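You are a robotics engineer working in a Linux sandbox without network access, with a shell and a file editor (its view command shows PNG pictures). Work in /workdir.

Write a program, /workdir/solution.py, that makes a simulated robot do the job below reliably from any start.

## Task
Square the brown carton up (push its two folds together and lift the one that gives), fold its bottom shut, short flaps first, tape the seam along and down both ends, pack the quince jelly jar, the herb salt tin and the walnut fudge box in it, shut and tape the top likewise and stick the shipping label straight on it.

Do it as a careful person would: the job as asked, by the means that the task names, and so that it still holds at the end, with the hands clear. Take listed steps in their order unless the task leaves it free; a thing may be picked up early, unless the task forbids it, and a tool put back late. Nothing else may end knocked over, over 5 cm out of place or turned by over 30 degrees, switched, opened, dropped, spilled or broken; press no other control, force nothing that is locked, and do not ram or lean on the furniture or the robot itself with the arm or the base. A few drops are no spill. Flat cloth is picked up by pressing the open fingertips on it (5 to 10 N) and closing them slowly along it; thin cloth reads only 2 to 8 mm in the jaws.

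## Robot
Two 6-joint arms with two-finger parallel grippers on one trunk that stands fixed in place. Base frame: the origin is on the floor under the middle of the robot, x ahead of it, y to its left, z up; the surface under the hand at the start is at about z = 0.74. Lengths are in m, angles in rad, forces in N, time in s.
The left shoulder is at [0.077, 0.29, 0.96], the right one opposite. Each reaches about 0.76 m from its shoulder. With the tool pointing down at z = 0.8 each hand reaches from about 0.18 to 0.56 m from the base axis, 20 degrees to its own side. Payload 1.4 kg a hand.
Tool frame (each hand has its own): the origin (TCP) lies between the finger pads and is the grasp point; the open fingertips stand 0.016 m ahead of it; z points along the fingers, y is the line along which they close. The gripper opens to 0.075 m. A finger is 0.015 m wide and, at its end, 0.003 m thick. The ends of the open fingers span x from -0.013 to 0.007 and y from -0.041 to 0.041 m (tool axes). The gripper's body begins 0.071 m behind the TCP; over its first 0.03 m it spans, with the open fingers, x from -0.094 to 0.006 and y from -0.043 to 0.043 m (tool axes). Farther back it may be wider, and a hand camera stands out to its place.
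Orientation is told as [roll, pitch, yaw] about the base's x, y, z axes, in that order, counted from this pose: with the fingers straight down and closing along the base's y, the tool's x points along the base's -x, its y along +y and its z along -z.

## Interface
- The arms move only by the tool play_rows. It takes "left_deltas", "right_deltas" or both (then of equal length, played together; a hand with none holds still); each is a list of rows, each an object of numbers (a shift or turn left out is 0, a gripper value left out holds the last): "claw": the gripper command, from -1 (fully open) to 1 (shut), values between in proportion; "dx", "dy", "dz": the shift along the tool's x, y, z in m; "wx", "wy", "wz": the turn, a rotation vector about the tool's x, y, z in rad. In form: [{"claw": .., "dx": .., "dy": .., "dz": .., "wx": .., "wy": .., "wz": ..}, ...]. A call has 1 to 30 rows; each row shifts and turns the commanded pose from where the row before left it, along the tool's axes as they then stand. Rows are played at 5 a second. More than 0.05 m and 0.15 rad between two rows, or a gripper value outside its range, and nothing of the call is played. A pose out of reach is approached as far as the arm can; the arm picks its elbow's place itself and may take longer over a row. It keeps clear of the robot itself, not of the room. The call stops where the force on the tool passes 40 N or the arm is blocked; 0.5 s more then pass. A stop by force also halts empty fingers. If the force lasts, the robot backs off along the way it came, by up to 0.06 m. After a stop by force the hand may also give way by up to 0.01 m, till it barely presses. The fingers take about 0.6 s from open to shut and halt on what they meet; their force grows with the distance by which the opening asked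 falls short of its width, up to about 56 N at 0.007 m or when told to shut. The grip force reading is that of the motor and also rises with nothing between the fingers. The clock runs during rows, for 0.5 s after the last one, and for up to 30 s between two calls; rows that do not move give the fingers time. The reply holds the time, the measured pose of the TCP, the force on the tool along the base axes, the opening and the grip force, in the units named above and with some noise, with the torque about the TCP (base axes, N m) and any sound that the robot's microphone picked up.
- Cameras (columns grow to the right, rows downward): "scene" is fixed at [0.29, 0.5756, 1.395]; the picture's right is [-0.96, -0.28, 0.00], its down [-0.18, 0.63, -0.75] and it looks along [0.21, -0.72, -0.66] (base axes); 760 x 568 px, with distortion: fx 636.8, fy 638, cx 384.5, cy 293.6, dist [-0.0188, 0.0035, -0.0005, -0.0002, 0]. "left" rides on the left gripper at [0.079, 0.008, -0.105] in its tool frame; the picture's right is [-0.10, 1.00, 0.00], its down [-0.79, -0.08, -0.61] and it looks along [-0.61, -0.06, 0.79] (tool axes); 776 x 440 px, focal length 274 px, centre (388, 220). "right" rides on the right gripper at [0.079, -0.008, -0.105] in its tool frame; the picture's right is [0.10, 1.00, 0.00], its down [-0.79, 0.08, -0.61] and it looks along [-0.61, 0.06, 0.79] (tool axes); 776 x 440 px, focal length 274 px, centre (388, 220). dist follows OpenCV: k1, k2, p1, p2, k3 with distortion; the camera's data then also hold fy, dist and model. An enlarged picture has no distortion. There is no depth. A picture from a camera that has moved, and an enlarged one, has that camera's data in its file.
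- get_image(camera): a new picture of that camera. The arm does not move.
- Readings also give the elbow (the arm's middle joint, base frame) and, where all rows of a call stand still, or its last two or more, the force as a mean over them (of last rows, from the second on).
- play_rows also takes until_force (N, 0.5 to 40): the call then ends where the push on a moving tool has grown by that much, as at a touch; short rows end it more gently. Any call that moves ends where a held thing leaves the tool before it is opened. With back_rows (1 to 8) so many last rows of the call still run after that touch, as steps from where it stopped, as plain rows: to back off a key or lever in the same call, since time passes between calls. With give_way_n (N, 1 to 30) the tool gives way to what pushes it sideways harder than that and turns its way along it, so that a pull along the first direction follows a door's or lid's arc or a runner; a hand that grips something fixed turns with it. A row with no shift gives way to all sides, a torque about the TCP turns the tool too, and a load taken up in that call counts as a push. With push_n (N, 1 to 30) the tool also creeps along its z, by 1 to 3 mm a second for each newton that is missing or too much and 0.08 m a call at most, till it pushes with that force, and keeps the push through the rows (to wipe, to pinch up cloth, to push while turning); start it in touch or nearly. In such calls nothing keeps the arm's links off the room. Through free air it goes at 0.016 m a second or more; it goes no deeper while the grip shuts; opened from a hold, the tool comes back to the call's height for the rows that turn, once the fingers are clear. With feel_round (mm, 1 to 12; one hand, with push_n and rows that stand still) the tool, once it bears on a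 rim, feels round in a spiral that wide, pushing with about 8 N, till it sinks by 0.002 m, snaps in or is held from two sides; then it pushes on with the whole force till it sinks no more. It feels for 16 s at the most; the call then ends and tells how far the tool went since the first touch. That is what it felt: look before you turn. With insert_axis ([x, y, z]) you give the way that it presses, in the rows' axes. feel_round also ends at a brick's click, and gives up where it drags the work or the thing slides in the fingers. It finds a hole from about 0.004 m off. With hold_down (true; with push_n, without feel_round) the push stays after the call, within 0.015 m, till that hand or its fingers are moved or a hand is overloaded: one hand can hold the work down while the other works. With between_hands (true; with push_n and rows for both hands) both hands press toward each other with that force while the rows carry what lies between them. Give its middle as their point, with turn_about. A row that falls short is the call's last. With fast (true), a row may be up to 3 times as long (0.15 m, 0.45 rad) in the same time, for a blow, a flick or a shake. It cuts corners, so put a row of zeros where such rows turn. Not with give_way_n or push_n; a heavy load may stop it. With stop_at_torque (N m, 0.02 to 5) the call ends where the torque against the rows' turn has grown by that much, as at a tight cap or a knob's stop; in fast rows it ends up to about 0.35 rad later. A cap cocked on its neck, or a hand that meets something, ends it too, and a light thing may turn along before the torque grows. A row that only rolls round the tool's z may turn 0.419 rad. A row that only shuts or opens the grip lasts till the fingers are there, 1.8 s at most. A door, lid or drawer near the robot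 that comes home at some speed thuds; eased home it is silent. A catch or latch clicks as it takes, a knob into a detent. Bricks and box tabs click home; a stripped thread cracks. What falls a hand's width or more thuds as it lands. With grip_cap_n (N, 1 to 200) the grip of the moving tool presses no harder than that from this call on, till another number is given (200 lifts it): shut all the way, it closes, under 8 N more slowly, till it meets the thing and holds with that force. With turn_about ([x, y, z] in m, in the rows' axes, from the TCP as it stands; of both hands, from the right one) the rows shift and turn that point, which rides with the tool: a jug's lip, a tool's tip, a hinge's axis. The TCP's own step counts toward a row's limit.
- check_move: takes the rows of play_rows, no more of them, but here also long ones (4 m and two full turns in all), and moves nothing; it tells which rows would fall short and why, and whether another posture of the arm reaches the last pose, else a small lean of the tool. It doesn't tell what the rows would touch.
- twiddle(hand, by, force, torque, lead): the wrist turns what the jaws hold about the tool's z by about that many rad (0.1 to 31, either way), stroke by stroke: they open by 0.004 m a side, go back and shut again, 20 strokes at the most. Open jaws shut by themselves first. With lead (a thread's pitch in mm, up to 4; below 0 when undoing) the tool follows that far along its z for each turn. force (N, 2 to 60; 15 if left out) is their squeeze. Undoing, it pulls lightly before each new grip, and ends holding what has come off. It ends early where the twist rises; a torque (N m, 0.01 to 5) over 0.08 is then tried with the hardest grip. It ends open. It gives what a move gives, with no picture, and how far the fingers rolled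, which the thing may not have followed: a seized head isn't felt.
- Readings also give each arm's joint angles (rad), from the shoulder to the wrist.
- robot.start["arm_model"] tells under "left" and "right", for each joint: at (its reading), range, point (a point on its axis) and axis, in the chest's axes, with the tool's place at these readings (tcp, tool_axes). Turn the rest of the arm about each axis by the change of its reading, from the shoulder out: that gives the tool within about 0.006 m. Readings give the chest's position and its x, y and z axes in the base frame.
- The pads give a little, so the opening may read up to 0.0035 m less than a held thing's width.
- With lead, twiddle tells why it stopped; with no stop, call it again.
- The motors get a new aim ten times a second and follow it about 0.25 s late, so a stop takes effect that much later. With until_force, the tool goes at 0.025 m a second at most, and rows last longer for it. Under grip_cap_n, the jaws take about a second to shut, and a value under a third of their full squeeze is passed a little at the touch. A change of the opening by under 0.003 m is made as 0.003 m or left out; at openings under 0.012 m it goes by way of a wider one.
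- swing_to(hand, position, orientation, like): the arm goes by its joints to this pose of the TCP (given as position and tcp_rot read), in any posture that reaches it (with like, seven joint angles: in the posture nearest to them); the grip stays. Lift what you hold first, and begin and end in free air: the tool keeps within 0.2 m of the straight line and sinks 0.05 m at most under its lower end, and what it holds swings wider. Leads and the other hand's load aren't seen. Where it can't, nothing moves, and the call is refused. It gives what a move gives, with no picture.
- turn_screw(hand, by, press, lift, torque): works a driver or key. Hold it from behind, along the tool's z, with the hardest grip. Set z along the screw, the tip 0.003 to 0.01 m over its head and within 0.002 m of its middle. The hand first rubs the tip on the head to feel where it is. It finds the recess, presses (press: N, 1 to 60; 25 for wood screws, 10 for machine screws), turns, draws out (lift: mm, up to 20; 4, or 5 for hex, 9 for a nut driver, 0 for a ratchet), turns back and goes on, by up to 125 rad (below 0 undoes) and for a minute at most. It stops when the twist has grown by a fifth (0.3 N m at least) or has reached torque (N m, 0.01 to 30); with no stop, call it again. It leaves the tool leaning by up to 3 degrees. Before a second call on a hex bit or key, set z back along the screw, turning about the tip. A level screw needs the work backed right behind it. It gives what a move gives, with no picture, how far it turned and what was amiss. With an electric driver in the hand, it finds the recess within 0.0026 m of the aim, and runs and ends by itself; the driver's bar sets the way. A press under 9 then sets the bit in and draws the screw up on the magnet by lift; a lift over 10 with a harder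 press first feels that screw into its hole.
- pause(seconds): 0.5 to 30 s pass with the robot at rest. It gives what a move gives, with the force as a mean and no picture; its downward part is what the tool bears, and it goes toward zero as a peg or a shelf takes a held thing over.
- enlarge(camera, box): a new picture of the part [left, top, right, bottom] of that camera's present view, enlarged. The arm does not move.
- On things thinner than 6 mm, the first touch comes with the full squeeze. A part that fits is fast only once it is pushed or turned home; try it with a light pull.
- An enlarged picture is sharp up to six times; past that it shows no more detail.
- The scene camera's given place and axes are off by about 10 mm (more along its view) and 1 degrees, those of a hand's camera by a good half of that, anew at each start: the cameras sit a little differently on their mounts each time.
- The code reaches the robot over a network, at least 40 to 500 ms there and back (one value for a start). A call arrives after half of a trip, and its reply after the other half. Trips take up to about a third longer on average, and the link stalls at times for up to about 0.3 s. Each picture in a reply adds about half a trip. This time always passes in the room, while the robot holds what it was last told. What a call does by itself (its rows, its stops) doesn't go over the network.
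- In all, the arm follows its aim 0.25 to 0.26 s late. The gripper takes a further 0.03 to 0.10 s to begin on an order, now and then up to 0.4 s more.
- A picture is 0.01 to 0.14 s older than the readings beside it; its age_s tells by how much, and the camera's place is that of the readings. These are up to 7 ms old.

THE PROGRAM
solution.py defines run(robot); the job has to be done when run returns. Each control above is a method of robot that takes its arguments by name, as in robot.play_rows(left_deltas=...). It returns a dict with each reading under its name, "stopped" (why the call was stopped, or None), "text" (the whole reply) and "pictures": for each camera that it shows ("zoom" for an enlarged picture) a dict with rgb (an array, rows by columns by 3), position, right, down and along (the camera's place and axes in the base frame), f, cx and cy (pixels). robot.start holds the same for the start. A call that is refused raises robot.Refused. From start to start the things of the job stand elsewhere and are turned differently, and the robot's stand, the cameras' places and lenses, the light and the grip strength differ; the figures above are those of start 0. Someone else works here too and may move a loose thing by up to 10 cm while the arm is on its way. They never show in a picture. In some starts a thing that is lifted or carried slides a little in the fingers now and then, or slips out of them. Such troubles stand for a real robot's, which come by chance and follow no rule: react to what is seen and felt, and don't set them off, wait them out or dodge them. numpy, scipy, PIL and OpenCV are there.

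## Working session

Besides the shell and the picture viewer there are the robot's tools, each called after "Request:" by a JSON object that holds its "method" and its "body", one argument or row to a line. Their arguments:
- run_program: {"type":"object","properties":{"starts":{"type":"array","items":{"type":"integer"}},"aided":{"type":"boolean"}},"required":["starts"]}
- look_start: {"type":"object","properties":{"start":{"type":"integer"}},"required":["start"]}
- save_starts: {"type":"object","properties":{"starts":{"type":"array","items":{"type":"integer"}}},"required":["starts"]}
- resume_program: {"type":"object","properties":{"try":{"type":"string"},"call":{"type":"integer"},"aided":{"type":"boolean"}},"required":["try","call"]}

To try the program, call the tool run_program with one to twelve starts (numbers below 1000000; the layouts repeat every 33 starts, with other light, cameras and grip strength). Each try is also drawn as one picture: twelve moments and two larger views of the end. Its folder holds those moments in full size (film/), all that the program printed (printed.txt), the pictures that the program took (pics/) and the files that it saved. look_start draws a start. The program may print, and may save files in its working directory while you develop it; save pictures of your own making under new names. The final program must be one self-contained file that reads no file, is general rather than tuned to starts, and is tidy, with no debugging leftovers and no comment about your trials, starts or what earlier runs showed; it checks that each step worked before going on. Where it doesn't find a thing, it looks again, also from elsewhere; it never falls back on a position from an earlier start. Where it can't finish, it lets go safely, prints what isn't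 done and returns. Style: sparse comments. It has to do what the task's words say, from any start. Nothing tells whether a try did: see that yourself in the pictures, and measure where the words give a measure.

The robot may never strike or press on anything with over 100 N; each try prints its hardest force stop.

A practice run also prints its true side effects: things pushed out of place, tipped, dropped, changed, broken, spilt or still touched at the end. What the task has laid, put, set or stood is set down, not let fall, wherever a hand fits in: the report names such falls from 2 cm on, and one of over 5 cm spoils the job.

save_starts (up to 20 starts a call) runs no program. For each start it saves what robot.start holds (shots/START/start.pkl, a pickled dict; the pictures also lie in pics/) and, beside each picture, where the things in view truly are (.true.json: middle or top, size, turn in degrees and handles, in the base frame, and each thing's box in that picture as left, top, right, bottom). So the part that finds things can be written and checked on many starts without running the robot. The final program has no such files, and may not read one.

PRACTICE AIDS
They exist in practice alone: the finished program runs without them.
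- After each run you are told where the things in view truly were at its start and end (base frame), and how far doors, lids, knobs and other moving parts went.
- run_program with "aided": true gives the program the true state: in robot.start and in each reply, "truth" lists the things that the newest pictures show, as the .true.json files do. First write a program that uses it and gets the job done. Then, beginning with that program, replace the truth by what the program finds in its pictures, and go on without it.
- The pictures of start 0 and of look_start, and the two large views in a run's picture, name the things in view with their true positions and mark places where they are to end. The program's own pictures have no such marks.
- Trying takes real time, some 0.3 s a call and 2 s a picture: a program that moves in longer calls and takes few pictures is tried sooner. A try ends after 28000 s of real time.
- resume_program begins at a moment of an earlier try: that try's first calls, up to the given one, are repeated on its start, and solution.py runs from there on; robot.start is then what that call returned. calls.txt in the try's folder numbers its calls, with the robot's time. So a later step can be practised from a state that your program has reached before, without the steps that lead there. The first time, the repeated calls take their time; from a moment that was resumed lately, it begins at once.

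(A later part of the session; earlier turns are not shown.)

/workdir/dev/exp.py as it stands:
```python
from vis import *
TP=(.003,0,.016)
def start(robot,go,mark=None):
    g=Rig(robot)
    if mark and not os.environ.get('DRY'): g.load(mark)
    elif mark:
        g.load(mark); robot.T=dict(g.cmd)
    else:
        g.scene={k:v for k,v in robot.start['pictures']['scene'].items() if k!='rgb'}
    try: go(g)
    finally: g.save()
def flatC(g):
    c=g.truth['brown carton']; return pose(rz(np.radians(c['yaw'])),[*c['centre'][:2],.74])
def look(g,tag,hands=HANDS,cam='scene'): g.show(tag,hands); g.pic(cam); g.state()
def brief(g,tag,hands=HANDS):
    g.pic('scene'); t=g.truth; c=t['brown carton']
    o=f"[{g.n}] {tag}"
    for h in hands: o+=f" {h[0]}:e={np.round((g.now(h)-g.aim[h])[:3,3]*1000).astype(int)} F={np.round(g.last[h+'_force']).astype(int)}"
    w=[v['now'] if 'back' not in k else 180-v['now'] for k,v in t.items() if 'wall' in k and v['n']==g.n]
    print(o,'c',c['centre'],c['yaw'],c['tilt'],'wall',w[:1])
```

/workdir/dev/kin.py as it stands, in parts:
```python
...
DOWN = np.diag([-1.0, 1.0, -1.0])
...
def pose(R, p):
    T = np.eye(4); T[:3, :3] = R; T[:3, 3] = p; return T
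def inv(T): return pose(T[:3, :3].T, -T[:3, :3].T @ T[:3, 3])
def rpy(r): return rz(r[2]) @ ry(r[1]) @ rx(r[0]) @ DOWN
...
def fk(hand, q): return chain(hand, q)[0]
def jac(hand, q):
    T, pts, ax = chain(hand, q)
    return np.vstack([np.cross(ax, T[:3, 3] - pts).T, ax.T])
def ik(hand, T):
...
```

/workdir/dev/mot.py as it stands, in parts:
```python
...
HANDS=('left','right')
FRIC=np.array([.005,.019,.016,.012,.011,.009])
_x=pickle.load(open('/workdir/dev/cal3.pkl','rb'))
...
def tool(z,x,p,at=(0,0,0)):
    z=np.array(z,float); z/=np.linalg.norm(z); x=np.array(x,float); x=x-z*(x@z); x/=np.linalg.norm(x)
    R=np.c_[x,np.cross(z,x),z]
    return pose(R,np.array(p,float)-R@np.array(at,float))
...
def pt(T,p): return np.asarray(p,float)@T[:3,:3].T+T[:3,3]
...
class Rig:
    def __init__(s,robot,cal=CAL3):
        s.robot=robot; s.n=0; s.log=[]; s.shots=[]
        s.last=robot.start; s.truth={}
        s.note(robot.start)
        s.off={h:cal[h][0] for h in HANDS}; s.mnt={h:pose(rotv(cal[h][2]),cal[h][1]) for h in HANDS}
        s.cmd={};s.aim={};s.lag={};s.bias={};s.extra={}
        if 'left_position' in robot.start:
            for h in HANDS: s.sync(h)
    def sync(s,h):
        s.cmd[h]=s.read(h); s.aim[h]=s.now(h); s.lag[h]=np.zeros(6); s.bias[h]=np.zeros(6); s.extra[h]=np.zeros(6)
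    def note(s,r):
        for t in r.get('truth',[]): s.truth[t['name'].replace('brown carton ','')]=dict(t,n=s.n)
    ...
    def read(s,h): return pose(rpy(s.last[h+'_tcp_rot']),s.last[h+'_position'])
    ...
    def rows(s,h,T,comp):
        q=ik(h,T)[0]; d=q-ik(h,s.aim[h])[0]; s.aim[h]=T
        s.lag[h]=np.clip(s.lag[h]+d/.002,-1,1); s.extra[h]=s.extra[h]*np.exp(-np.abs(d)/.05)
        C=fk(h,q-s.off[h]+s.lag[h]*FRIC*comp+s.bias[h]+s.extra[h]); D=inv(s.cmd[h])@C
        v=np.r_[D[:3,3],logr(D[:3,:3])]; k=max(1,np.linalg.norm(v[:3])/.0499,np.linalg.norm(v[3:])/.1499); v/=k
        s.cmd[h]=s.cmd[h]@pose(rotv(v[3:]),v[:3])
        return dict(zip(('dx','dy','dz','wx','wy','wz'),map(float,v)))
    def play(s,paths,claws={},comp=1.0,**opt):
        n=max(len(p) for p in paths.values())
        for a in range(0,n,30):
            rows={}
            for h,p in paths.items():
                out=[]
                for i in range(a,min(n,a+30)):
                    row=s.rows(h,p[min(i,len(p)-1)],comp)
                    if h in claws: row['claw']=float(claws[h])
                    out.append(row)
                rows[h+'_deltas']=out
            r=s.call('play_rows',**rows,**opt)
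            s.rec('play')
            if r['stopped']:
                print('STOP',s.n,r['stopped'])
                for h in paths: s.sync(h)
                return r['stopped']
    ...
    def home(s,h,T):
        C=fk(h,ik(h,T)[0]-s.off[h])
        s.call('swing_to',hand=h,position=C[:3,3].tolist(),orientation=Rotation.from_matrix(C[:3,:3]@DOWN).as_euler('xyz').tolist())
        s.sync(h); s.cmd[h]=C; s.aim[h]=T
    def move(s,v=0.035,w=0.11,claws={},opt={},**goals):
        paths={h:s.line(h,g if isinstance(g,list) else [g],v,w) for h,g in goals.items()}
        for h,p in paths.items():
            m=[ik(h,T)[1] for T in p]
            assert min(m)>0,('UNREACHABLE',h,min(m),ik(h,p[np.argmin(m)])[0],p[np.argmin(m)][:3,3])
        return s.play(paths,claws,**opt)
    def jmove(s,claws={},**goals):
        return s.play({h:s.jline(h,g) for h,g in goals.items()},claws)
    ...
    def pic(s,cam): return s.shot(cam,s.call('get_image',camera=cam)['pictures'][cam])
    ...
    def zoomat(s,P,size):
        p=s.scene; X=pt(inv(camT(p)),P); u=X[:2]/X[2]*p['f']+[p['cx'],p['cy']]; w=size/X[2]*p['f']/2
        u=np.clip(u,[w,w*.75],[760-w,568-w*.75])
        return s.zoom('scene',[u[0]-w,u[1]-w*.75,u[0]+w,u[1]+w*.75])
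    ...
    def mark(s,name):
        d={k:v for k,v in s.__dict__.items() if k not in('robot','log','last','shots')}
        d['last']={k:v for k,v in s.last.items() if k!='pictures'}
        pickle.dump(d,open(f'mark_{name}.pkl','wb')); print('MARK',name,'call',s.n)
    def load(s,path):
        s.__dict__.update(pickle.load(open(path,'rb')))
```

View /workdir/start0/pics/000_scene.png

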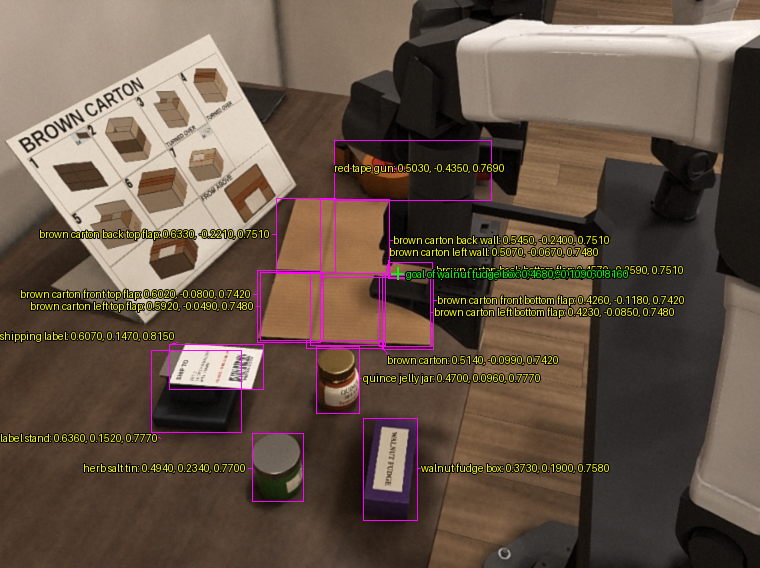

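```bash
cd /workdir && python3 -c "
import json
d=json.load(open('shots/3/pics/000_scene.true.json'))
for k,v in d.items():
    if k!='things': print(k,v)
for t in d['things']: print(t)
"; cat runs/011_start3/printed.txt; ls runs/011_start3 runs/011_start3/pics runs/004_start3/pics runs/003_start2/pics; cat dev/vis.py
```

```text
time_s 0.0
{'name': 'brown carton', 'centre': [0.445, -0.167, 0.742], 'size': [0.21, 0.106, 0.004], 'yaw': -90.0, 'tilt': 0, 'foot_top_z': [0.74, 0.743]}
{'name': 'quince jelly jar', 'centre': [0.446, 0.01, 0.777], 'size': [0.054, 0.054, 0.075], 'yaw': -90.0, 'tilt': 0, 'foot_top_z': [0.74, 0.815], 'box': [330, 200, 368, 259]}
{'name': 'brown carton inside', 'top': [0.398, -0.167, 0.816], 'size': [0.198, 0.133], 'yaw': -90.0}
{'name': 'herb salt tin', 'centre': [0.446, 0.11, 0.77], 'size': [0.052, 0.052, 0.06], 'yaw': -90.0, 'tilt': 0, 'foot_top_z': [0.74, 0.8], 'box': [311, 179, 344, 223]}
{'name': 'walnut fudge box', 'centre': [0.317, 0.093, 0.758], 'size': [0.11, 0.05, 0.036], 'yaw': 64.0, 'tilt': 0, 'foot_top_z': [0.74, 0.776], 'box': [229, 200, 272, 262]}
{'name': 'shipping label', 'centre': [0.559, 0.05, 0.815], 'size': [0.064, 0.1, 0.0], 'yaw': -90.0, 'tilt': 0, 'foot_top_z': [0.814, 0.816], 'box': [370, 160, 444, 197]}
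{'name': 'brown carton left bottom flap', 'centre': [0.359, -0.135, 0.748], 'handles': [[0.331, -0.158, 0.749]], 'moves': 'turns', 'axis': [0.0, -1.0, 0.03], 'pivot': [0.396, -0.135, 0.748], 'now': 0.0, 'shut_open': [90.0, 0.0], 'box': [287, 284, 371, 366]}
{'name': 'brown carton front bottom flap', 'centre': [0.355, -0.167, 0.742], 'handles': [[0.327, -0.133, 0.742]], 'moves': 'turns', 'axis': [0.0, 1.0, 0.0], 'pivot': [0.392, -0.167, 0.742], 'now': 0.0, 'shut_open': [90.0, 0.0], 'box': [286, 300, 369, 409]}
{'name': 'brown carton left wall', 'centre': [0.445, -0.135, 0.748], 'moves': 'turns', 'axis': [-1.0, 0.0, 0.0], 'pivot': [0.445, -0.207, 0.749], 'now': 2.0, 'shut_open': [90.0, 0.0], 'box': [335, 264, 440, 349]}
{'name': 'brown carton back bottom flap', 'centre': [0.355, -0.312, 0.751], 'handles': [[0.327, -0.346, 0.751]], 'moves': 'turns', 'axis': [0.0, -1.0, 0.0], 'pivot': [0.392, -0.312, 0.751], 'now': 0.0, 'shut_open': [90.0, 0.0], 'box': [317, 351, 439, 504]}
{'name': 'brown carton right bottom flap', 'centre': [0.359, -0.345, 0.744], 'handles': [[0.331, -0.321, 0.743]], 'moves': 'turns', 'axis': [0.0, 1.0, -0.03], 'pivot': [0.396, -0.345, 0.744], 'now': -0.0, 'shut_open': [90.0, 0.0], 'box': [381, 480, 439, 504]}
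{'name': 'brown carton back wall', 'centre': [0.445, -0.312, 0.751], 'moves': 'turns', 'axis': [-1.0, 0.0, 0.0], 'pivot': [0.445, -0.417, 0.749], 'now': 178.0, 'shut_open': [90.0, 0.0], 'box': [369, 325, 526, 482]}
{'name': 'brown carton left top flap', 'centre': [0.532, -0.135, 0.748], 'handles': [[0.56, -0.135, 0.748]], 'moves': 'turns', 'axis': [0.0, 1.0, -0.03], 'pivot': [0.495, -0.135, 0.748], 'now': 0.0, 'shut_open': [90.0, 0.0], 'box': [399, 253, 488, 326]}
{'name': 'brown carton front top flap', 'centre': [0.536, -0.167, 0.742], 'handles': [[0.564, -0.167, 0.742]], 'moves': 'turns', 'axis': [0.0, -1.0, 0.0], 'pivot': [0.499, -0.167, 0.742], 'now': 0.0, 'shut_open': [90.0, 0.0], 'box': [443, 254, 488, 327]}
{'name': 'brown carton right wall', 'centre': [0.445, -0.345, 0.744], 'moves': 'turns', 'axis': [-1.0, 0.0, 0.0], 'pivot': [0.445, -0.272, 0.743], 'now': 2.0, 'shut_open': [90.0, 0.0], 'box': [443, 451, 522, 482]}
{'name': 'label stand', 'centre': [0.589, 0.05, 0.777], 'size': [0.09, 0.105, 0.075], 'yaw': -90.0, 'tilt': 0, 'foot_top_z': [0.74, 0.815], 'box': [389, 161, 464, 233]}
[7] touch -0.002 0.005 l:e=[1 4 2] F=[-5  5  3] r:e=[-4  0 -4] F=[ 4 -2 -1] c [0.446, -0.167, 0.742] -90.0 0 wall [2.0]
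[9] push l:e=[ 1 23  3] F=[-7 10  6] r:e=[ -1 -22  -4] F=[ 2 -9  0] c [0.447, -0.166, 0.742] -90.0 0 wall [2.0]
[11] lift l:e=[ 1 23  3] F=[-6 10  6] r:e=[  5 -22  -8] F=[ 0 -5 -2] c [0.449, -0.165, 0.746] -89.0 3 wall [2.0]
[14] off l:e=[ 0 -2 -3] F=[ 4 -3 -1] r:e=[-1 -2  0] F=[-4  4  1] c [0.448, -0.167, 0.742] -90.0 0 wall [2.0]
[18] touch -0.002 0.008 l:e=[0 3 2] F=[-4  5  3] r:e=[-4  0 -5] F=[ 4 -3 -1] c [0.448, -0.166, 0.742] -90.0 0 wall [2.0]
[20] push l:e=[ 1 24  3] F=[-5 10  5] r:e=[  0 -22  -4] F=[ 2 -8 -1] c [0.449, -0.165, 0.742] -89.0 0 wall [2.0]
[22] lift l:e=[ 1 24  3] F=[-5 10  5] r:e=[  5 -22  -7] F=[ 0 -4 -4] c [0.451, -0.165, 0.747] -88.0 3 wall [2.0]
[25] off l:e=[-2 -1 -4] F=[ 4 -5 -2] r:e=[-1 -2  0] F=[-5  4  2] c [0.45, -0.166, 0.742] -89.0 0 wall [2.0]
[29] touch 0.001 0.007 l:e=[0 1 0] F=[-4  5  0] r:e=[-3  0 -4] F=[ 4 -4 -1] c [0.45, -0.165, 0.742] -89.0 0 wall [2.0]
[31] push l:e=[ 0 21  2] F=[-5  9  4] r:e=[  1 -21  -5] F=[ 3 -8  0] c [0.452, -0.164, 0.742] -88.0 0 wall [2.0]
[33] lift l:e=[ 0 21  2] F=[-6  9  5] r:e=[  6 -21  -8] F=[-1 -3 -3] c [0.453, -0.163, 0.747] -88.0 3 wall [2.0]
[36] off l:e=[-3 -1 -4] F=[ 4 -4 -2] r:e=[-1 -2 -1] F=[-5  4  1] c [0.452, -0.164, 0.742] -88.0 0 wall [2.0]
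[40] touch -0.001 0.004 l:e=[1 1 1] F=[-5  4  2] r:e=[-2  0 -3] F=[ 4 -4 -1] c [0.452, -0.164, 0.742] -88.0 0 wall [2.0]
[42] push l:e=[ 0 22  2] F=[-5 10  5] r:e=[ -1 -23  -3] F=[ 3 -8  1] c [0.452, -0.164, 0.742] -88.0 0 wall [2.0]
[44] lift l:e=[-4  7 -8] F=[ 0  0 -3] r:e=[ 4 -4 -2] F=[ 2 -3 -1] c [0.455, -0.142, 0.742] -88.0 0 wall [2.0]
[47] off l:e=[  0 -10   3] F=[ 3 -5  0] r:e=[0 0 0] F=[-6  3  1] c [0.456, -0.14, 0.742] -89.0 0 wall [2.0]
runs/003_start2/pics:
000_left.json
000_left.png
000_right.json
000_right.png
000_scene.json
000_scene.png
001_zoom.json
001_zoom.png
002_zoom.json
002_zoom.png
003_zoom.json
003_zoom.png
004_zoom.json
004_zoom.png
005_zoom.json
005_zoom.png
006_zoom.json
006_zoom.png

runs/004_start3/pics:
000_left.json
000_left.png
000_right.json
000_right.png
000_scene.json
000_scene.png
021_right.json
021_right.png

runs/011_start3:
calls.txt
film
film.png
log.pkl
pics
printed.txt
solution.py

runs/011_start3/pics:
000_left.json
000_left.png
000_right.json
000_right.png
000_scene.json
000_scene.png
008_scene.json
008_scene.png
010_scene.json
010_scene.png
012_scene.json
012_scene.png
015_scene.json
015_scene.png
019_scene.json
019_scene.png
021_scene.json
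021_scene.png
023_scene.json
023_scene.png
026_scene.json
026_scene.png
030_scene.json
030_scene.png
032_scene.json
032_scene.png
034_scene.json
034_scene.png
037_scene.json
037_scene.png
041_scene.json
041_scene.png
043_scene.json
043_scene.png
045_scene.json
045_scene.png
048_scene.json
048_scene.png
import cv2
from scipy.ndimage import map_coordinates
from mot import *
TABLE=0.74
def project(p,X,T=None):
    Y=pt(inv(p['T'] if T is None else T),X); z=np.maximum(Y[...,2:],1e-3)
    return Y[...,:2]/z*p['f']+[p['cx'],p['cy']]
def rays(p,uv,T=None):
    T=p['T'] if T is None else T; uv=np.asarray(uv,float)
    d=np.concatenate([(uv-[p['cx'],p['cy']])/p['f'],np.ones(uv.shape[:-1]+(1,))],-1)
    return d@T[:3,:3].T
def onplane(p,uv,z):
    d=rays(p,uv); o=p['T'][:3,3]; return o+d*((z-o[2])/np.minimum(d[...,2:],-1e-3))
def undist(p):
    if p.get('dist') is None: return p
    K=np.array([[p['f'],0,p['cx']],[0,p.get('fy',p['f']),p['cy']],[0,0,1]]); K2=K.copy(); K2[1,1]=p['f']
    q=dict(p); q['rgb']=cv2.undistort(p['rgb'],K,np.array(p['dist'],float),None,K2); q['dist']=None; return q
def topdown(p,z,box,res=.002):
    xs=np.arange(box[0],box[2],res); ys=np.arange(box[1],box[3],res)
    G=np.stack(np.broadcast_arrays(xs[:,None],ys[None],z),-1); uv=project(p,G).astype(np.float32)
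    return cv2.remap(p['rgb'],uv[...,0],uv[...,1],cv2.INTER_LINEAR)

# ---- hand shape
PROFILE=np.array([[.007,.016,.003],[-.002,.016,.003],[.007,0,.005],[-.018,0,.005],[.007,-.02,.012],[-.038,-.02,.012],[.007,-.037,.02],[-.057,-.037,.02],[.007,-.052,.025],[-.093,-.052,.025],[.007,-.066,.025],[-.093,-.066,.025]])
def corners(lo,hi): return np.array([[x,y,z] for x in (lo[0],hi[0]) for y in (lo[1],hi[1]) for z in (lo[2],hi[2])])
def hand_parts(width):
    parts=[]
    for s in (-1,1):
        for k in range(0,10,2):
            P=PROFILE[k:k+4]
            parts.append(np.array([[x,s*(width/2+t*u),z] for x,z,t in P for u in (0,1)]))
    parts.append(corners([-.097,-.043,-.087],[.007,.043,-.060]))
    parts.append(corners([-.073,-.029,-.2],[-.015,.029,-.087]))
    return parts
def own_mask(p,hand,width,grow=9):
    m=np.zeros(p['rgb'].shape[:2],np.uint8); T=inv(p['T'])@p['hands'][hand]
    for P in hand_parts(width):
        Y=pt(T,P); Y=Y[Y[:,2]>.01]
        if len(Y)>2:
            uv=np.clip(Y[:,:2]/Y[:,2:]*p['f']+[p['cx'],p['cy']],-3000,3000)
            cv2.fillConvexPoly(m,cv2.convexHull(uv.astype(np.int32)),1)
    return cv2.dilate(m,np.ones((2*grow+1,)*2,np.uint8))>0

def solve(f,x,steps=4,eps=1e-5):
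    """Gauss-Newton; f gives residuals in sigmas and the count of those that may be outliers."""
    x=np.array(x,float)
    for _ in range(steps):
        r,n=f(x); w=np.ones(len(r)); w[:n]=1/(1+r[:n]**2)
        J=np.array([f(x+eps*e)[0]-r for e in np.eye(len(x))]).T/eps
        x-=np.linalg.solve(J.T@(J*w[:,None]),J.T@(w*r))
    return x

def seg(a,b,n,step=.008):
    a,b=np.array(a,float),np.array(b,float); k=max(2,int(np.linalg.norm(b-a)/step))
    P=a+(b-a)*((np.arange(k)+.5)/k)[:,None]
    return np.c_[P,np.tile((b-a)/np.linalg.norm(b-a),(k,1)),np.tile(n,(k,1))]
def flat_edges():
    z=lambda x:.0075+.005*min(1,(x+.105)/.145)
    E=[seg([-.105,-.046,z(-.105)],[-.105,.046,z(-.105)],[-1,0,0]),seg([.25,-.05,z(1)],[.25,.05,z(1)],[1,0,0])]
    for s in (-1,1):
        for x,n,y in ((-.1015,-1,.12),(.2465,1,.124)): E.append(seg([x,s*.057,z(x)],[x,s*y,z(x)],[n,0,0]))
        E.append(seg([-.098,s*.1225,z(-.098)],[.034,s*.1225,z(.034)],[0,s,0]))
        E.append(seg([.047,s*.1265,z(1)],[.243,s*.1265,z(1)],[0,s,0]))
    return np.vstack(E)
def moved(E,T): return np.c_[pt(T,E[:,:3]),E[:,3:6]@T[:3,:3].T,E[:,6:9]@T[:3,:3].T]
def find_edges(p,F,E,reach,least,signed=True):
    """Strongest step of F across each model edge: (index, pixel, outward normal)."""
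    uv=project(p,E[:,:3]); t=project(p,E[:,:3]+E[:,3:6]*.001)-uv; t/=np.linalg.norm(t,axis=1)[:,None]+1e-9
    n=t[:,::-1]*[1,-1]; n*=np.where(((project(p,E[:,:3]+E[:,6:9]*.001)-uv)*n).sum(1)<0,-1,1)[:,None]
    s=np.arange(-reach-1,reach+1.01,.5)
    G=uv[:,None,None]+s[None,:,None,None]*n[:,None,None]+np.arange(-2,3)[None,None,:,None]*t[:,None,None]
    V=map_coordinates(F,[G[...,1],G[...,0]],order=1,cval=np.nan).mean(2)
    D=V[:,:-4]-V[:,4:]
    if not signed: D=np.abs(D)
    seen=np.isfinite(D[:,D.shape[1]//2]); D=np.nan_to_num(D)
    k=np.clip((D*(1-.4*(s[2:-2]/reach)**2)).argmax(1),1,D.shape[1]-2); i=np.arange(len(D))
    a,b,c=D[i,k-1],D[i,k],D[i,k+1]
    ok=seen&(b>least)&(b>=a)&(b>=c)&(a!=0)&(c!=0)
    off=s[k+2]+.25*(a-c)/np.minimum(a-2*b+c,-1e-9)
    return np.flatnonzero(ok),(uv+off[:,None]*n)[ok],n[ok],seen
def logred(p):
    F=np.log(cv2.GaussianBlur(p['rgb'][...,0].astype(np.float32),(0,0),.6)+8); F[p['mask']]=np.nan; return F
def planar(x,z=TABLE): return pose(rz(x[2]),[x[0],x[1],z])

SIGMA=np.r_[np.radians([.7,.8,1,1.5,2,4]),[.006]*3,np.radians([.5]*3)]
def camera_of(p,y):
    return fk(p['cam'],p['q']+y[:6])@pose(rotv(y[9:12]),y[6:9])@p['mount']
def matches(pics):
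    sift=cv2.SIFT_create(1500,contrastThreshold=0.012); K=[];D=[];out=[]
    for p in pics:
        k,d=sift.detectAndCompute(cv2.cvtColor(p['rgb'],cv2.COLOR_RGB2GRAY),(~p['mask']).astype(np.uint8))
        K.append(rays(p,np.array([x.pt for x in k])-.25+PIX,np.eye(4))); D.append(np.sqrt(d/d.sum(1,keepdims=True)))
    for i in range(len(pics)):
        for j in range(i):
            S=D[i]@D[j].T; o=np.argpartition(-S,1,axis=1)[:,:2]; r=np.arange(len(S))
            d=2-2*S[r[:,None],o]
            a=np.flatnonzero((d[:,0]<.6*d[:,1])&(S.argmax(0)[o[:,0]]==r)); u,v=K[i][a],K[j][o[a,0]]
            ok=np.abs(skew(pics[i]['T'],pics[j]['T'],u,v))<.15; u,v=u[ok],v[ok]
            if len(u)<12: continue
            _,m=cv2.findEssentialMat(u[:,:2],v[:,:2],np.eye(3),cv2.RANSAC,.999,1.2/pics[i]['f'])
            if m is not None and m.sum()>=10:
                k=np.flatnonzero(m); k=k[::1+len(k)//60]; out.append((i,j,u[k],v[k]))
    return out
PIX=0.0
def skew(A,B,u,v):
    u=u@A[:3,:3].T; v=v@B[:3,:3].T; t=B[:3,3]-A[:3,3]
    a,b=np.cross(t,u),np.cross(t,v)
    return (a*v).sum(1)/np.sqrt((a*a+b*b).sum(1))
def nudge(T,v): return T@pose(rotv(v[3:]),v[:3])
def calibrate(pics,M,x,rounds,carton,fix=0):
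    """x: joint offsets and camera mount of each arm, then the flat carton's x, y and yaw."""
    E=flat_edges(); N=len(pics); col={'left':0,'right':12}; e=1e-6; I=np.eye(6)*e; x=x.copy()
    loose=np.r_[[.0007]*3,[.002]*3]
    for sigma,reach in rounds:
        terms=[]
        for i,j,u,v in M:
            terms.append(((i,j),lambda A,B,u=u,v=v:skew(A,B,u,v)*pics[0]['f'],.6))
        for i,p in enumerate(pics if carton else []):
            W=moved(E,planar(x[24:])); d=W[:,:3]-p['T'][:3,3]
            far=np.flatnonzero((d*W[:,6:]).sum(1)/np.linalg.norm(d,axis=1)>-.12)
            k,uv,n,_=find_edges(p,logred(p),W[far],reach,.12)
            terms.append(((i,N),lambda A,B,p=p,P=E[far[k],:3],uv=uv,n=n:((project(p,pt(B,P),A)-uv)*n).sum(1),.5))
        for _ in range(2):
            C=[p['T'] for p in pics]+[planar(x[24:])]
            H=np.zeros((6*N+30,)*2); g=np.zeros(6*N+30); left=[]
            def add(idx,J,r,w): H[np.ix_(idx,idx)]+=J.T@(J*w[:,None]); g[idx]+=J.T@(w*r)
            for (i,j),f,share in terms:
                r=f(C[i],C[j]); left.append(np.abs(r))
                J=np.array([f(nudge(C[i],d),C[j])-r for d in I]+[f(C[i],nudge(C[j],d))-r for d in I]).T/e
                add(np.r_[6*i:6*i+6,6*j:6*j+6],J,r,share/(sigma**2+r*r))
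            for i,p in enumerate(pics):
                k=col[p['cam']]; y=x[k:k+12]
                def miss(y): D=inv(camera_of(p,y))@C[i]; return np.r_[D[:3,3],logr(D[:3,:3])]
                r=miss(y); J=np.c_[np.eye(6),np.array([miss(y+d)-r for d in np.eye(12)*e]).T/e]
                add(np.r_[6*i:6*i+6,6*N+6+k:6*N+18+k],J,r,loose**-2)
            add(np.r_[6*N+6:6*N+30],np.eye(24),x[:24],np.tile(SIGMA,2)**-2)
            add(np.r_[6*N:6*N+6],np.eye(6),np.zeros(6),np.array([1+fix,1+fix,1e12,1e12,1e12,1+fix]))
            d=-np.linalg.solve(H,g)
            for i,p in enumerate(pics): p['T']=nudge(p['T'],d[6*i:6*i+6])
            x[:24]+=d[6*N+6:]; x[24:26]+=C[N][:2,:2]@d[6*N:6*N+2]; x[26]+=d[6*N+5]
    a=np.concatenate(left[:len(M)]); b=np.concatenate(left[len(M):]) if carton else np.zeros(1)
    return x,(np.median(a),np.median(b),len(a),len(b))
```

```bash
cd /workdir && cat > tmp/k.py <<'E'
import sys; sys.path.insert(0,'/workdir/dev')
from mot import *
D={h:[] for h in HANDS}
for run in ('009','010','011'):
    log,_=pickle.load(open(f'runs/{run}_start3/log.pkl','rb'))
    for e in log:
        r=e['r']
        for h in HANDS:
            T=pose(rpy(r[h+'_tcp_rot']),r[h+'_position']); q=ik(h,T)[0]; qc=ik(h,e['cmd'][h])[0]
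            tau=jac(h,q).T@np.r_[r[h+'_force'],r[h+'_moment']]
            D[h].append(np.r_[q-qc,tau])
for h in HANDS:
    A=np.array(D[h]); print(h,len(A))
    for j in range(6):
        m=np.abs(A[:,j])<.3
        k=np.polyfit(A[m,j],A[m,6+j],1); res=A[m,6+j]-np.polyval(k,A[m,j])
        print(j,k.round(2),'rms',res.std().round(3),'range',A[m,j].min().round(3),A[m,j].max().round(3))
E
python3 tmp/k.py; sed -n 1,12p runs/011_start3/calls.txt | cut -c1-200
```

```text
left 68
0 [64.84 -0.07] rms 0.4 range -0.027 0.016
1 [ 4.21 -0.19] rms 1.01 range -0.044 0.032
2 [83.95  0.01] rms 0.586 range -0.023 0.033
3 [6.24 0.74] rms 1.014 range -0.021 0.15
4 [9.84 0.03] rms 0.092 range -0.014 0.099
5 [ 5.97 -0.01] rms 0.05 range -0.022 0.022
right 68
0 [75.03  0.08] rms 0.351 range -0.107 0.01
1 [-0.23 -0.17] rms 1.026 range -0.041 0.034
2 [81.83 -0.03] rms 0.686 range -0.046 0.029
3 [7.45 0.11] rms 1.067 range -0.116 0.036
4 [11.06 -0.04] rms 0.204 range -0.012 0.27
5 [9.76 0.  ] rms 0.075 range -0.103 0.031
1 0.9 s swing_to
2 2.0 s swing_to
3 4.8 s play_rows
4 6.5 s play_rows
5 8.2 s play_rows
6 9.8 s play_rows
7 9.9 s get_image
8 12.0 s play_rows
9 12.2 s get_image
10 14.0 s play_rows
11 14.2 s get_image
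12 16.4 s play_rows
```

```bash
cd /workdir && cat >> tmp/k.py <<'E'
A=np.array(D['left']+D['right'])
K=np.linalg.lstsq(np.c_[A[:,:6],np.ones(len(A))],A[:,6:],rcond=None)[0]
print(K.T.round(1)); print((A[:,6:]-np.c_[A[:,:6],np.ones(len(A))]@K).std(0))
print(np.array(D['left'])[-24:].round(3))
E
python3 tmp/k.py | tail -34
```

```text
3 [7.45 0.11] rms 1.067 range -0.116 0.036
4 [11.06 -0.04] rms 0.204 range -0.012 0.27
5 [9.76 0.  ] rms 0.075 range -0.103 0.031
[[ 47.   -1.5   6.2  -2.2  -9.3   3.4   0. ]
 [  4.    6.5  35.8 -11.2  -6.2   8.2   0. ]
 [  0.6 -23.3  64.8  -4.3  -5.6   3.5   0. ]
 [  1.7 -25.   38.7   1.5  -1.    0.4   0.1]
 [-11.1   2.1  -0.6   0.4   6.9  -1.3   0. ]
 [  4.7  -1.4   0.   -0.1  -0.6   3.7   0. ]]
[0.2813 0.4087 0.4279 0.2597 0.0978 0.0447]
[[-0.024 -0.041  0.026  0.059  0.033 -0.019 -1.51  -0.948  2.143  2.155  0.385 -0.139]
 [ 0.001  0.018 -0.019  0.012  0.02   0.006 -0.436 -0.94  -1.911 -1.195  0.186  0.049]
 [ 0.007  0.029 -0.019  0.004  0.009  0.009 -0.37  -0.492 -1.672 -1.115  0.255  0.002]
 [ 0.007  0.032  0.015 -0.015  0.011  0.012  0.305  1.225  0.823  0.228  0.     0.027]
 [-0.003 -0.026  0.016  0.022 -0.006 -0.008  0.137 -0.081  1.336  1.109 -0.103 -0.014]
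 [-0.008 -0.029  0.025 -0.01  -0.008 -0.009 -0.371  0.094  1.795  1.377  0.085 -0.037]
 [-0.027 -0.042  0.028  0.059  0.025 -0.019 -1.798 -0.383  2.488  2.226  0.484 -0.191]
 [-0.027 -0.042  0.027  0.06   0.028 -0.019 -1.541 -0.484  2.343  2.157  0.377 -0.133]
 [ 0.     0.018 -0.02   0.017  0.023  0.01  -0.598 -0.99  -1.733 -1.056  0.252 -0.019]
 [ 0.009  0.029 -0.019  0.011  0.011  0.013  0.18  -0.483 -1.927 -1.344  0.058  0.036]
 [ 0.006  0.029 -0.011 -0.021 -0.008 -0.01   0.236 -0.659 -1.93  -1.348 -0.029 -0.069]
 [-0.002 -0.022  0.019  0.016 -0.007 -0.007  0.225  0.838  2.216  1.504 -0.159  0.017]
 [-0.004 -0.025  0.027 -0.02  -0.004 -0.005 -0.089  1.252  2.414  1.505 -0.028 -0.05 ]
 [-0.023 -0.036  0.021  0.059  0.022 -0.02  -1.318 -0.246  2.295  2.048  0.361 -0.168]
 [-0.023 -0.035  0.018  0.062  0.026 -0.018 -1.239 -0.46   2.298  2.115  0.271 -0.152]
 [ 0.002  0.022 -0.021  0.01   0.017  0.008 -0.409 -1.507 -2.371 -1.38   0.178  0.032]
 [ 0.01   0.027 -0.017  0.011  0.011  0.01   0.224 -0.281 -1.624 -1.158  0.071  0.052]
 [ 0.011  0.03  -0.013 -0.021 -0.007 -0.007 -0.006 -0.117 -1.49  -1.185  0.052 -0.055]
 [-0.    -0.025  0.021  0.015 -0.005 -0.006  0.366  0.045  1.534  1.237 -0.184  0.018]
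 [-0.006 -0.024  0.02  -0.014 -0.003 -0.007  0.318  0.253  1.71   1.225 -0.185 -0.027]
 [-0.024 -0.037  0.023  0.061  0.027 -0.017 -1.624 -0.565  2.252  2.104  0.426 -0.182]
 [-0.002  0.028  0.025  0.004  0.015 -0.004 -0.072  1.324  0.795  0.217  0.127 -0.036]
 [ 0.016  0.009 -0.023  0.013 -0.014  0.022  0.642 -2.241 -2.684 -1.38  -0.241  0.138]
 [ 0.012  0.019 -0.022 -0.009 -0.013  0.016  0.529 -0.972 -2.007 -1.224 -0.191  0.119]]
```

```bash
cd /workdir && cat > tmp/k2.py <<'E'
import sys; sys.path.insert(0,'/workdir/dev')
from mot import *
log,_=pickle.load(open(f'runs/011_start3/log.pkl','rb'))
for e in log[:12]:
    r=e['r']
    for h in HANDS:
        T=pose(rpy(r[h+'_tcp_rot']),r[h+'_position']); q=ik(h,T)[0]; qc=ik(h,e['cmd'][h])[0]; J=jac(h,q)
        o=f"{e['n']} {h[0]} dq={(q-qc).round(3)} read={np.round(r[h+'_force'],1)} {np.round(r[h+'_moment'],2)}"
        for k4 in (10,40):
            tau=np.array([80,80,80,k4,10,10])*(q-qc)
            o+=f" | {np.linalg.lstsq(J[:3].T,tau,rcond=None)[0].round(1)}"
        print(o)
print(J.round(3))
E
python3 tmp/k2.py
```

```text
3 l dq=[-0.003 -0.018  0.015  0.02   0.013  0.016] read=[-4.1  4.3 -0.5] [0.05 0.03 0.05] | [-3.2  4.   3.4] | [-4.2  5.1  4. ]
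3 r dq=[ 0.004 -0.018  0.007  0.003  0.015  0.006] read=[-4.4  4.1  0.3] [-0.05  0.05 -0.06] | [-1.3  1.   3.2] | [-1.5  1.   3.3]
4 l dq=[-0.001 -0.024 -0.016  0.022  0.013  0.011] read=[ 1.  -0.4  2.2] [0.03 0.05 0.05] | [-0.3  0.7  4.6] | [-1.3  1.7  5.4]
4 r dq=[-0.007 -0.02  -0.013  0.018  0.012 -0.012] read=[-0.4 -0.3  1.8] [0.   0.06 0.03] | [ 0.2 -1.9  4.2] | [-0.7 -1.5  5.1]
5 l dq=[-0.007 -0.026  0.017  0.02  -0.004 -0.006] read=[-4.6  5.1  1.7] [ 0.04 -0.01 -0.02] | [-3.8  5.3  6.5] | [-4.8  6.3  7.3]
5 r dq=[-0.006 -0.021 -0.013  0.013  0.013 -0.01 ] read=[ 0.3 -0.5  2.2] [-0.04  0.04  0.04] | [ 0.4 -1.7  4.1] | [-0.3 -1.5  4.8]
6 l dq=[-0.01  -0.03   0.028 -0.012 -0.006 -0.012] read=[-5.3  4.9  2.8] [-0.03 -0.03 -0.01] | [-4.9  7.1  7.7] | [-4.3  6.5  7.2]
6 r dq=[-0.009  0.025 -0.007  0.007  0.014 -0.009] read=[ 4.3 -2.4 -1.3] [0.01 0.02 0.  ] | [ 0.5 -1.8 -5.2] | [ 0.2 -1.7 -4.8]
8 l dq=[-0.026 -0.044  0.033  0.052  0.026 -0.022] read=[-6.7  9.6  5.6] [-0.03 -0.09 -0.05] | [-5.4 11.2 11. ] | [-7.8 13.7 13.1]
8 r dq=[-0.035  0.013 -0.013 -0.017  0.066 -0.031] read=[ 2.  -8.9  0. ] [0.07 0.01 0.03] | [-0.7 -7.1 -3.3] | [ 0.3 -7.4 -4.3]
10 l dq=[-0.024 -0.041  0.026  0.059  0.033 -0.019] read=[-5.5  9.9  6.4] [-0.02 -0.06 -0.01] | [-4.6 10.1 10.2] | [-7.3 13.  12.6]
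10 r dq=[-0.026  0.027  0.008 -0.062  0.067 -0.027] read=[-0.5 -4.7 -2.5] [-0.1  -0.09  0.05] | [-1.2 -4.9 -6.6] | [ 2.3 -6.  -9.9]
12 l dq=[ 0.001  0.018 -0.019  0.012  0.02   0.006] read=[ 4.3 -3.3 -0.2] [0.04 0.03 0.09] | [ 3.6 -3.7 -4.5] | [ 3.1 -3.1 -4. ]
12 r dq=[ 0.006 -0.024  0.021 -0.017  0.014  0.01 ] read=[-3.9  3.9  0.7] [-0.06  0.03  0.  ] | [-2.7  1.9  5.1] | [-1.7  1.6  4.1]
13 l dq=[ 0.007  0.029 -0.019  0.004  0.009  0.009] read=[ 4.3 -3.4 -1.1] [0.12 0.01 0.07] | [ 4.1 -5.7 -7.2] | [ 4.  -5.5 -7. ]
13 r dq=[ 0.008 -0.026  0.023 -0.02   0.01   0.013] read=[-4.4  4.3  0.6] [-0.07  0.   -0.03] | [-2.7  2.4  5.3] | [-1.6  1.9  4.2]
15 l dq=[ 0.007  0.032  0.015 -0.015  0.011  0.012] read=[-0.8 -0.2 -2.5] [ 0.   -0.05  0.04] | [ 0.4 -2.  -6.2] | [ 1.1 -2.7 -6.8]
15 r dq=[-0.001  0.024  0.016 -0.014  0.013 -0.007] read=[-0.3  0.7 -2.3] [-0.12 -0.02  0.06] | [-1.4  0.5 -4.8] | [-0.6  0.2 -5.5]
16 l dq=[-0.003 -0.026  0.016  0.022 -0.006 -0.008] read=[-3.9  3.6  2.5] [ 0.05  0.   -0.04] | [-4.1  4.9  6.4] | [-5.1  5.9  7.3]
16 r dq=[-0.003 -0.025 -0.004  0.004  0.019 -0.002] read=[-0.2  0.2  2.3] [-0.03  0.06  0.05] | [-0.5 -0.9  5. ] | [-0.7 -0.8  5.2]
17 l dq=[-0.008 -0.029  0.025 -0.01  -0.008 -0.009] read=[-4.4  5.4  2.6] [ 0.01 -0.08  0.01] | [-4.6  6.4  7.2] | [-4.1  5.9  6.8]
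17 r dq=[-0.007  0.027 -0.007  0.007  0.018 -0.007] read=[ 3.8 -2.8 -1.1] [-0.03  0.09  0.03] | [ 0.8 -1.5 -5.5] | [ 0.4 -1.4 -5.2]
19 l dq=[-0.027 -0.042  0.028  0.059  0.025 -0.019] read=[-5.3 10.5  5.2] [-0.06 -0.09 -0.03] | [-4.7 10.7 10.4] | [-7.5 13.6 12.8]
19 r dq=[-0.033  0.019 -0.02  -0.016  0.068 -0.027] read=[ 2.3 -8.4 -1. ] [0.01 0.01 0.02] | [ 0.6 -7.  -4.6] | [ 1.5 -7.3 -5.5]
[[ 0.119 -0.18  -0.333 -0.206 -0.074  0.004]
 [ 0.351  0.088  0.163  0.101 -0.142  0.041]
 [-0.    -0.348 -0.146  0.063 -0.047  0.017]
 [ 0.     0.439  0.439  0.439 -0.894  0.084]
 [ 0.     0.898  0.898  0.898  0.437  0.37 ]
 [ 1.     0.     0.     0.     0.093 -0.925]]
```

```bash
cd /workdir && python3 - <<'E'
s=open('dev/mot.py').read()
s=s.replace("FRIC=np.array(","KP=np.array([80,80,80,10,10,10.])\nFRIC=np.array(")
s=s.replace("s.cmd={};s.aim={};s.lag={};s.bias={};s.extra={}","s.cmd={};s.aim={};s.lag={};s.bias={};s.extra={};s.force={};s.at={h:np.array([.003,0,.016]) for h in HANDS}")
s=s.replace("s.extra[h]=np.zeros(6)\n    def note","s.extra[h]=np.zeros(6); s.force[h]=np.zeros(3)\n    def note")
s=s.replace("C=fk(h,q-s.off[h]+s.lag[h]*FRIC*comp+s.bias[h]+s.extra[h]);","F=s.force[h]; ff=jac(h,q).T@np.r_[F,np.cross(T[:3,:3]@s.at[h],F)]/KP\n        C=fk(h,q-s.off[h]+s.lag[h]*FRIC*comp+s.bias[h]+s.extra[h]+ff);")
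s=s.replace("def play(s,paths,claws={},comp=1.0,**opt):\n        n=max(len(p) for p in paths.values())","def play(s,paths,claws={},comp=1.0,forces={},**opt):\n        n=max(len(p) for p in paths.values()); F0=dict(s.force)")
s=s.replace("                    row=s.rows(h,p[min(i,len(p)-1)],comp)","                    if h in forces: s.force[h]=F0[h]+(np.array(forces[h],float)-F0[h])*(i+1)/n\n                    row=s.rows(h,p[min(i,len(p)-1)],comp)")
s=s.replace("def move(s,v=0.035,w=0.11,claws={},opt={},**goals):","def press(s,n=4,claws={},**forces): return s.play({h:[s.aim[h]]*n for h in forces},claws,forces=forces)\n    def move(s,v=0.035,w=0.11,claws={},opt={},forces={},**goals):")
s=s.replace("return s.play(paths,claws,**opt)","return s.play(paths,claws,forces=forces,**opt)")
open('dev/mot.py','w').write(s)
E
cat > solution.py <<'E'
import sys; sys.path.insert(0,'/workdir/dev')
from exp import *
def run(robot): start(robot,go)
def go(g):
    C=flatC(g); ex=C[:3,0]; ez=np.array([0,0,1.])
    y=-.04
    def L(x,z): return C@tool([.55,.3,-1],[-.5,-.85,0],[x,y,z],TP)
    def R(x,z,w): return C@tool([-.58,0,-1],[0,-1,0],[x,y,z],(.003,s*(w/2+.003),.016))
    s=1
    if pt(inv(C)@R(.25,0,.01),(0,.01,0))[0]>pt(inv(C)@R(.25,0,.01),(0,0,0))[0]: s=-1
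    g.home('left',pose(DOWN,[.33,.1,.95])); g.home('right',pose(DOWN,[.33,-.25,.95]))
    g.jmove(left=L(-.118,.1),right=R(.262,.1,.011),claws={'left':1,'right':1-.011/.0375})
    g.mark('a')
    for w in (.011,.007,.015):
        h=(w+.006)*.5
        g.move(left=L(-.116,.015),right=R(.26,.025,w),claws={'right':1-w/.0375})
        g.move(left=L(-.114,.001),right=R(.258,h-.001,w),v=.008,forces={'left':-1.5*ez,'right':-1.5*ez})
        g.move(left=L(-.108,.001),right=R(.25,h-.001,w),v=.004); brief(g,f'touch {w}')
        for F in (6,11,16,21):
            g.press(left=F*ex-2*ez,right=-F*ex-1*ez); brief(g,f'F={F}')
            if F==11: g.zoomat(pt(C,[.25,y,.01]),.12); g.pic('right'); g.pic('left')
            if F>10:
                g.move(right=R(.249,h+.015,w),v=.006,forces={'right':-F*ex+ez}); brief(g,'lift')
                if any(t['now']>6 for k,t in g.truth.items() if k in('left wall','right wall') and t['n']==g.n): break
                g.move(right=R(.25,h-.001,w),v=.006,forces={'right':-F*ex-ez})
        else:
            g.press(left=0*ez,right=0*ez)
            g.move(left=L(-.118,.005),right=R(.265,.015,w),v=.008); brief(g,'off'); C=flatC(g)
            continue
        g.press(left=0*ez,right=0*ez); brief(g,'relaxed'); break
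E
python3 dev/dry.py 3 | tail -3
```

```text
[80] lift l:e=[ -10 -114   75] F=[0 0 0] r:e=[-16 101  52] F=[0 0 0] c [0.445, -0.167, 0.742] -90.0 0 wall []
[84] off l:e=[1 1 6] F=[0 0 0] r:e=[-3 -3 -4] F=[0 0 0] c [0.445, -0.167, 0.742] -90.0 0 wall []
dry ok 82.40000000000003
```

Request:
{"method": "run_program", "body": {
  "starts": [3],
  "aided": true
}}

```text
start 3: the program ran to its end; ended at 93 s after 84 calls; force stops 0; side effects: parcel gun is still touched; parcel jelly is still touched; picture: runs/012_start3/film.png
truly, at the start (base frame, m): brown carton middle [0.445, -0.167, 0.742], turned -90.0 degrees; quince jelly jar middle [0.446, 0.01, 0.777], turned -90.0 degrees; brown carton inside top [0.398, -0.167, 0.816], turned -90.0 degrees; herb salt tin middle [0.446, 0.11, 0.77], turned -90.0 degrees; walnut fudge box middle [0.317, 0.093, 0.758], turned 64.0 degrees; shipping label middle [0.559, 0.05, 0.815], turned -90.0 degrees; brown carton left bottom flap middle [0.359, -0.135, 0.748], turned to 0.0 degrees (shut 90.0, open 0.0); brown carton front bottom flap middle [0.355, -0.167, 0.742], turned to 0.0 degrees (shut 90.0, open 0.0); brown carton left wall middle [0.445, -0.135, 0.748], turned to 2.0 degrees (shut 90.0, open 0.0); brown carton back bottom flap middle [0.355, -0.312, 0.751], turned to 0.0 degrees (shut 90.0, open 0.0); brown carton right bottom flap middle [0.359, -0.345, 0.744], turned to -0.0 degrees (shut 90.0, open 0.0); brown carton back wall middle [0.445, -0.312, 0.751], turned to 178.0 degrees (shut 90.0, open 0.0); brown carton left top flap middle [0.532, -0.135, 0.748], turned to 0.0 degrees (shut 90.0, open 0.0); brown carton front top flap middle [0.536, -0.167, 0.742], turned to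 0.0 degrees (shut 90.0, open 0.0); brown carton right wall middle [0.445, -0.345, 0.744], turned to 2.0 degrees (shut 90.0, open 0.0); label stand middle [0.589, 0.05, 0.777], turned -90.0 degrees
truly, at the end (base frame, m): brown carton middle [0.443, -0.165, 0.742], turned -90.0 degrees; quince jelly jar middle [0.447, 0.007, 0.778], turned -85.0 degrees; brown carton inside top [0.396, -0.165, 0.816], turned -90.0 degrees; herb salt tin middle [0.446, 0.11, 0.77], turned -90.0 degrees; walnut fudge box middle [0.317, 0.093, 0.758], turned 64.0 degrees; shipping label middle [0.559, 0.05, 0.815], turned -90.0 degrees; brown carton left wall middle [0.443, -0.132, 0.748], turned to 2.0 degrees (shut 90.0, open 0.0); brown carton left bottom flap middle [0.357, -0.132, 0.748], turned to 0.0 degrees (shut 90.0, open 0.0); brown carton right bottom flap middle [0.357, -0.343, 0.744], turned to 0.1 degrees (shut 90.0, open 0.0); brown carton right wall middle [0.443, -0.343, 0.744], turned to 2.0 degrees (shut 90.0, open 0.0); brown carton front bottom flap middle [0.353, -0.165, 0.742], turned to 0.0 degrees (shut 90.0, open 0.0); brown carton back bottom flap middle [0.353, -0.31, 0.751], turned to 0.0 degrees (shut 90.0, open 0.0); brown carton back wall middle [0.443, -0.31, 0.751], turned to 178.0 degrees (shut 90.0, open 0.0); brown carton left top flap middle [0.529, -0.132, 0.748], turned to 0.0 degrees (shut 90.0, open 0.0); red tape gun middle [0.468, -0.554, 0.769], turned -4.0 degrees; brown carton right top flap middle [0.529, -0.343, 0.744], turned to 0.0 degrees (shut 90.0, open 0.0)
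truly, parts that move: brown carton left bottom flap turns from 90 (shut) to 0 (open) degrees: 0 at the start, 0 to 0 on the way, 0 at the end; brown carton front bottom flap turns from 90 (shut) to 0 (open) degrees: 0 at the start, 0 to 0 on the way, 0 at the end; brown carton left wall turns from 90 (shut) to 0 (open) degrees: 2 at the start, 2 to 2 on the way, 2 at the end; brown carton back bottom flap turns from 90 (shut) to 0 (open) degrees: 0 at the start, 0 to 0 on the way, 0 at the end; brown carton right bottom flap turns from 90 (shut) to 0 (open) degrees: -0 at the start, -0 to 0.1 on the way, 0.1 at the end; brown carton back wall turns from 90 (shut) to 0 (open) degrees: 178 at the start, 178 to 178 on the way, 178 at the end; brown carton left top flap turns from 90 (shut) to 0 (open) degrees: 0 at the start, 0 to 0 on the way, 0 at the end; brown carton front top flap turns from 90 (shut) to 0 (open) degrees: 0 at the start, 0 to 0 on the way, -0 at the end
90.0 0 wall [2.0]
[21] lift l:e=[-4 -9  3] F=[-2 16  3] r:e=[-2 14  1] F=[  1 -14  -2] c [0.446, -0.169, 0.744] -90.0 1 wall [2.0]
[24] F=21 l:e=[ -4 -10   3] F=[-4 22  2] r:e=[-3 16  8] F=[ -3 -16   6] c [0.446, -0.169, 0.742] -91.0 0 wall [2.0]
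[26] lift l:e=[ -4 -10   3] F=[-4 21  3] r:e=[-2 16  2] F=[  0 -20  -2] c [0.446, -0.169, 0.744] -91.0 1 wall [2.0]
[30] off l:e=[-4  0 -4] F=[ 3 -3 -1] r:e=[1 2 2] F=[-5  4  2] c [0.446, -0.169, 0.742] -90.0 0 wall [2.0]
[34] touch 0.007 l:e=[-3  6 -1] F=[-4  6  4] r:e=[1 1 2] F=[ 3 -4  2] c [0.446, -0.169, 0.742] -90.0 0 wall [2.0]
[36] F=6 l:e=[-4  0  0] F=[-4 10  4] r:e=[0 6 2] F=[ 1 -8  2] c [0.448, -0.166, 0.742] -91.0 0 wall [2.0]
[38] F=11 l:e=[-4 -2  1] F=[-4 12  3] r:e=[0 7 2] F=[  3 -12   1] c [0.448, -0.167, 0.742] -91.0 0 wall [2.0]
[43] lift l:e=[-4 -2  1] F=[-3 14  5] r:e=[ 0  7 -1] F=[  2 -12  -2] c [0.448, -0.167, 0.745] -91.0 2 wall [2.0]
[46] F=16 l:e=[-4 -3  1] F=[-3 17  3] r:e=[-1  9  1] F=[ -2 -12   5] c [0.448, -0.167, 0.742] -91.0 0 wall [2.0]
[48] lift l:e=[-4 -3  1] F=[-4 18  4] r:e=[-1  9 -2] F=[  0 -16  -2] c [0.448, -0.167, 0.745] -92.0 2 wall [2.0]
[51] F=21 l:e=[-3 -5  2] F=[-2 21  3] r:e=[-2 10  2] F=[ -4 -17   4] c [0.448, -0.167, 0.742] -92.0 0 wall [2.0]
[53] lift l:e=[-3 -5  2] F=[-1 21  3] r:e=[-1 10  1] F=[  0 -21  -2] c [0.448, -0.167, 0.746] -92.0 2 wall [2.0]
[57] off l:e=[-2 -1 -4] F=[ 4 -4 -2] r:e=[1 0 1] F=[-5  4  2] c [0.448, -0.167, 0.742] -92.0 0 wall [2.0]
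[61] touch 0.015 l:e=[-3  3  4] F=[-5  5  5] r:e=[0 2 2] F=[ 3 -3  2] c [0.448, -0.167, 0.743] -92.0 1 wall [2.0]
[63] F=6 l:e=[ -4 -10   6] F=[-4  8  5] r:e=[-1 16  4] F=[ 2 -4 -1] c [0.45, -0.164, 0.742] -92.0 0 wall [2.0]
[65] F=11 l:e=[ -5 -50  22] F=[-3  3  2] r:e=[-6 48 18] F=[ 1 -1  1] c [0.455, -0.146, 0.742] -95.0 0 wall [2.0]
[70] lift l:e=[ -5 -52  23] F=[-3  3  0] r:e=[-17  57  16] F=[ 0 -1 -3] c [0.455, -0.146, 0.742] -95.0 0 wall [2.0]
[73] F=16 l:e=[ -8 -76  38] F=[-3  2  0] r:e=[-16  70  21] F=[ 0 -1  1] c [0.455, -0.146, 0.742] -95.0 0 wall [2.0]
[75] lift l:e=[ -8 -77  40] F=[-2  2  0] r:e=[-20  78  28] F=[ 0 -1 -2] c [0.455, -0.146, 0.742] -95.0 0 wall [2.0]
[78] F=21 l:e=[ -13 -101   57] F=[-2  2 -1] r:e=[-20  91  32] F=[0 0 2] c [0.455, -0.146, 0.742] -95.0 0 wall [2.0]
[80] lift l:e=[ -13 -103   58] F=[-2  1  0] r:e=[-25  98  40] F=[ 0 -1 -2] c [0.455, -0.146, 0.742] -95.0 0 wall [2.0]
[84] off l:e=[ 0 -7  4] F=[ 2 -4  0] r:e=[-8  7 -2] F=[-3  3  0] c [0.443, -0.165, 0.742] -90.0 0 wall [2.0]
```

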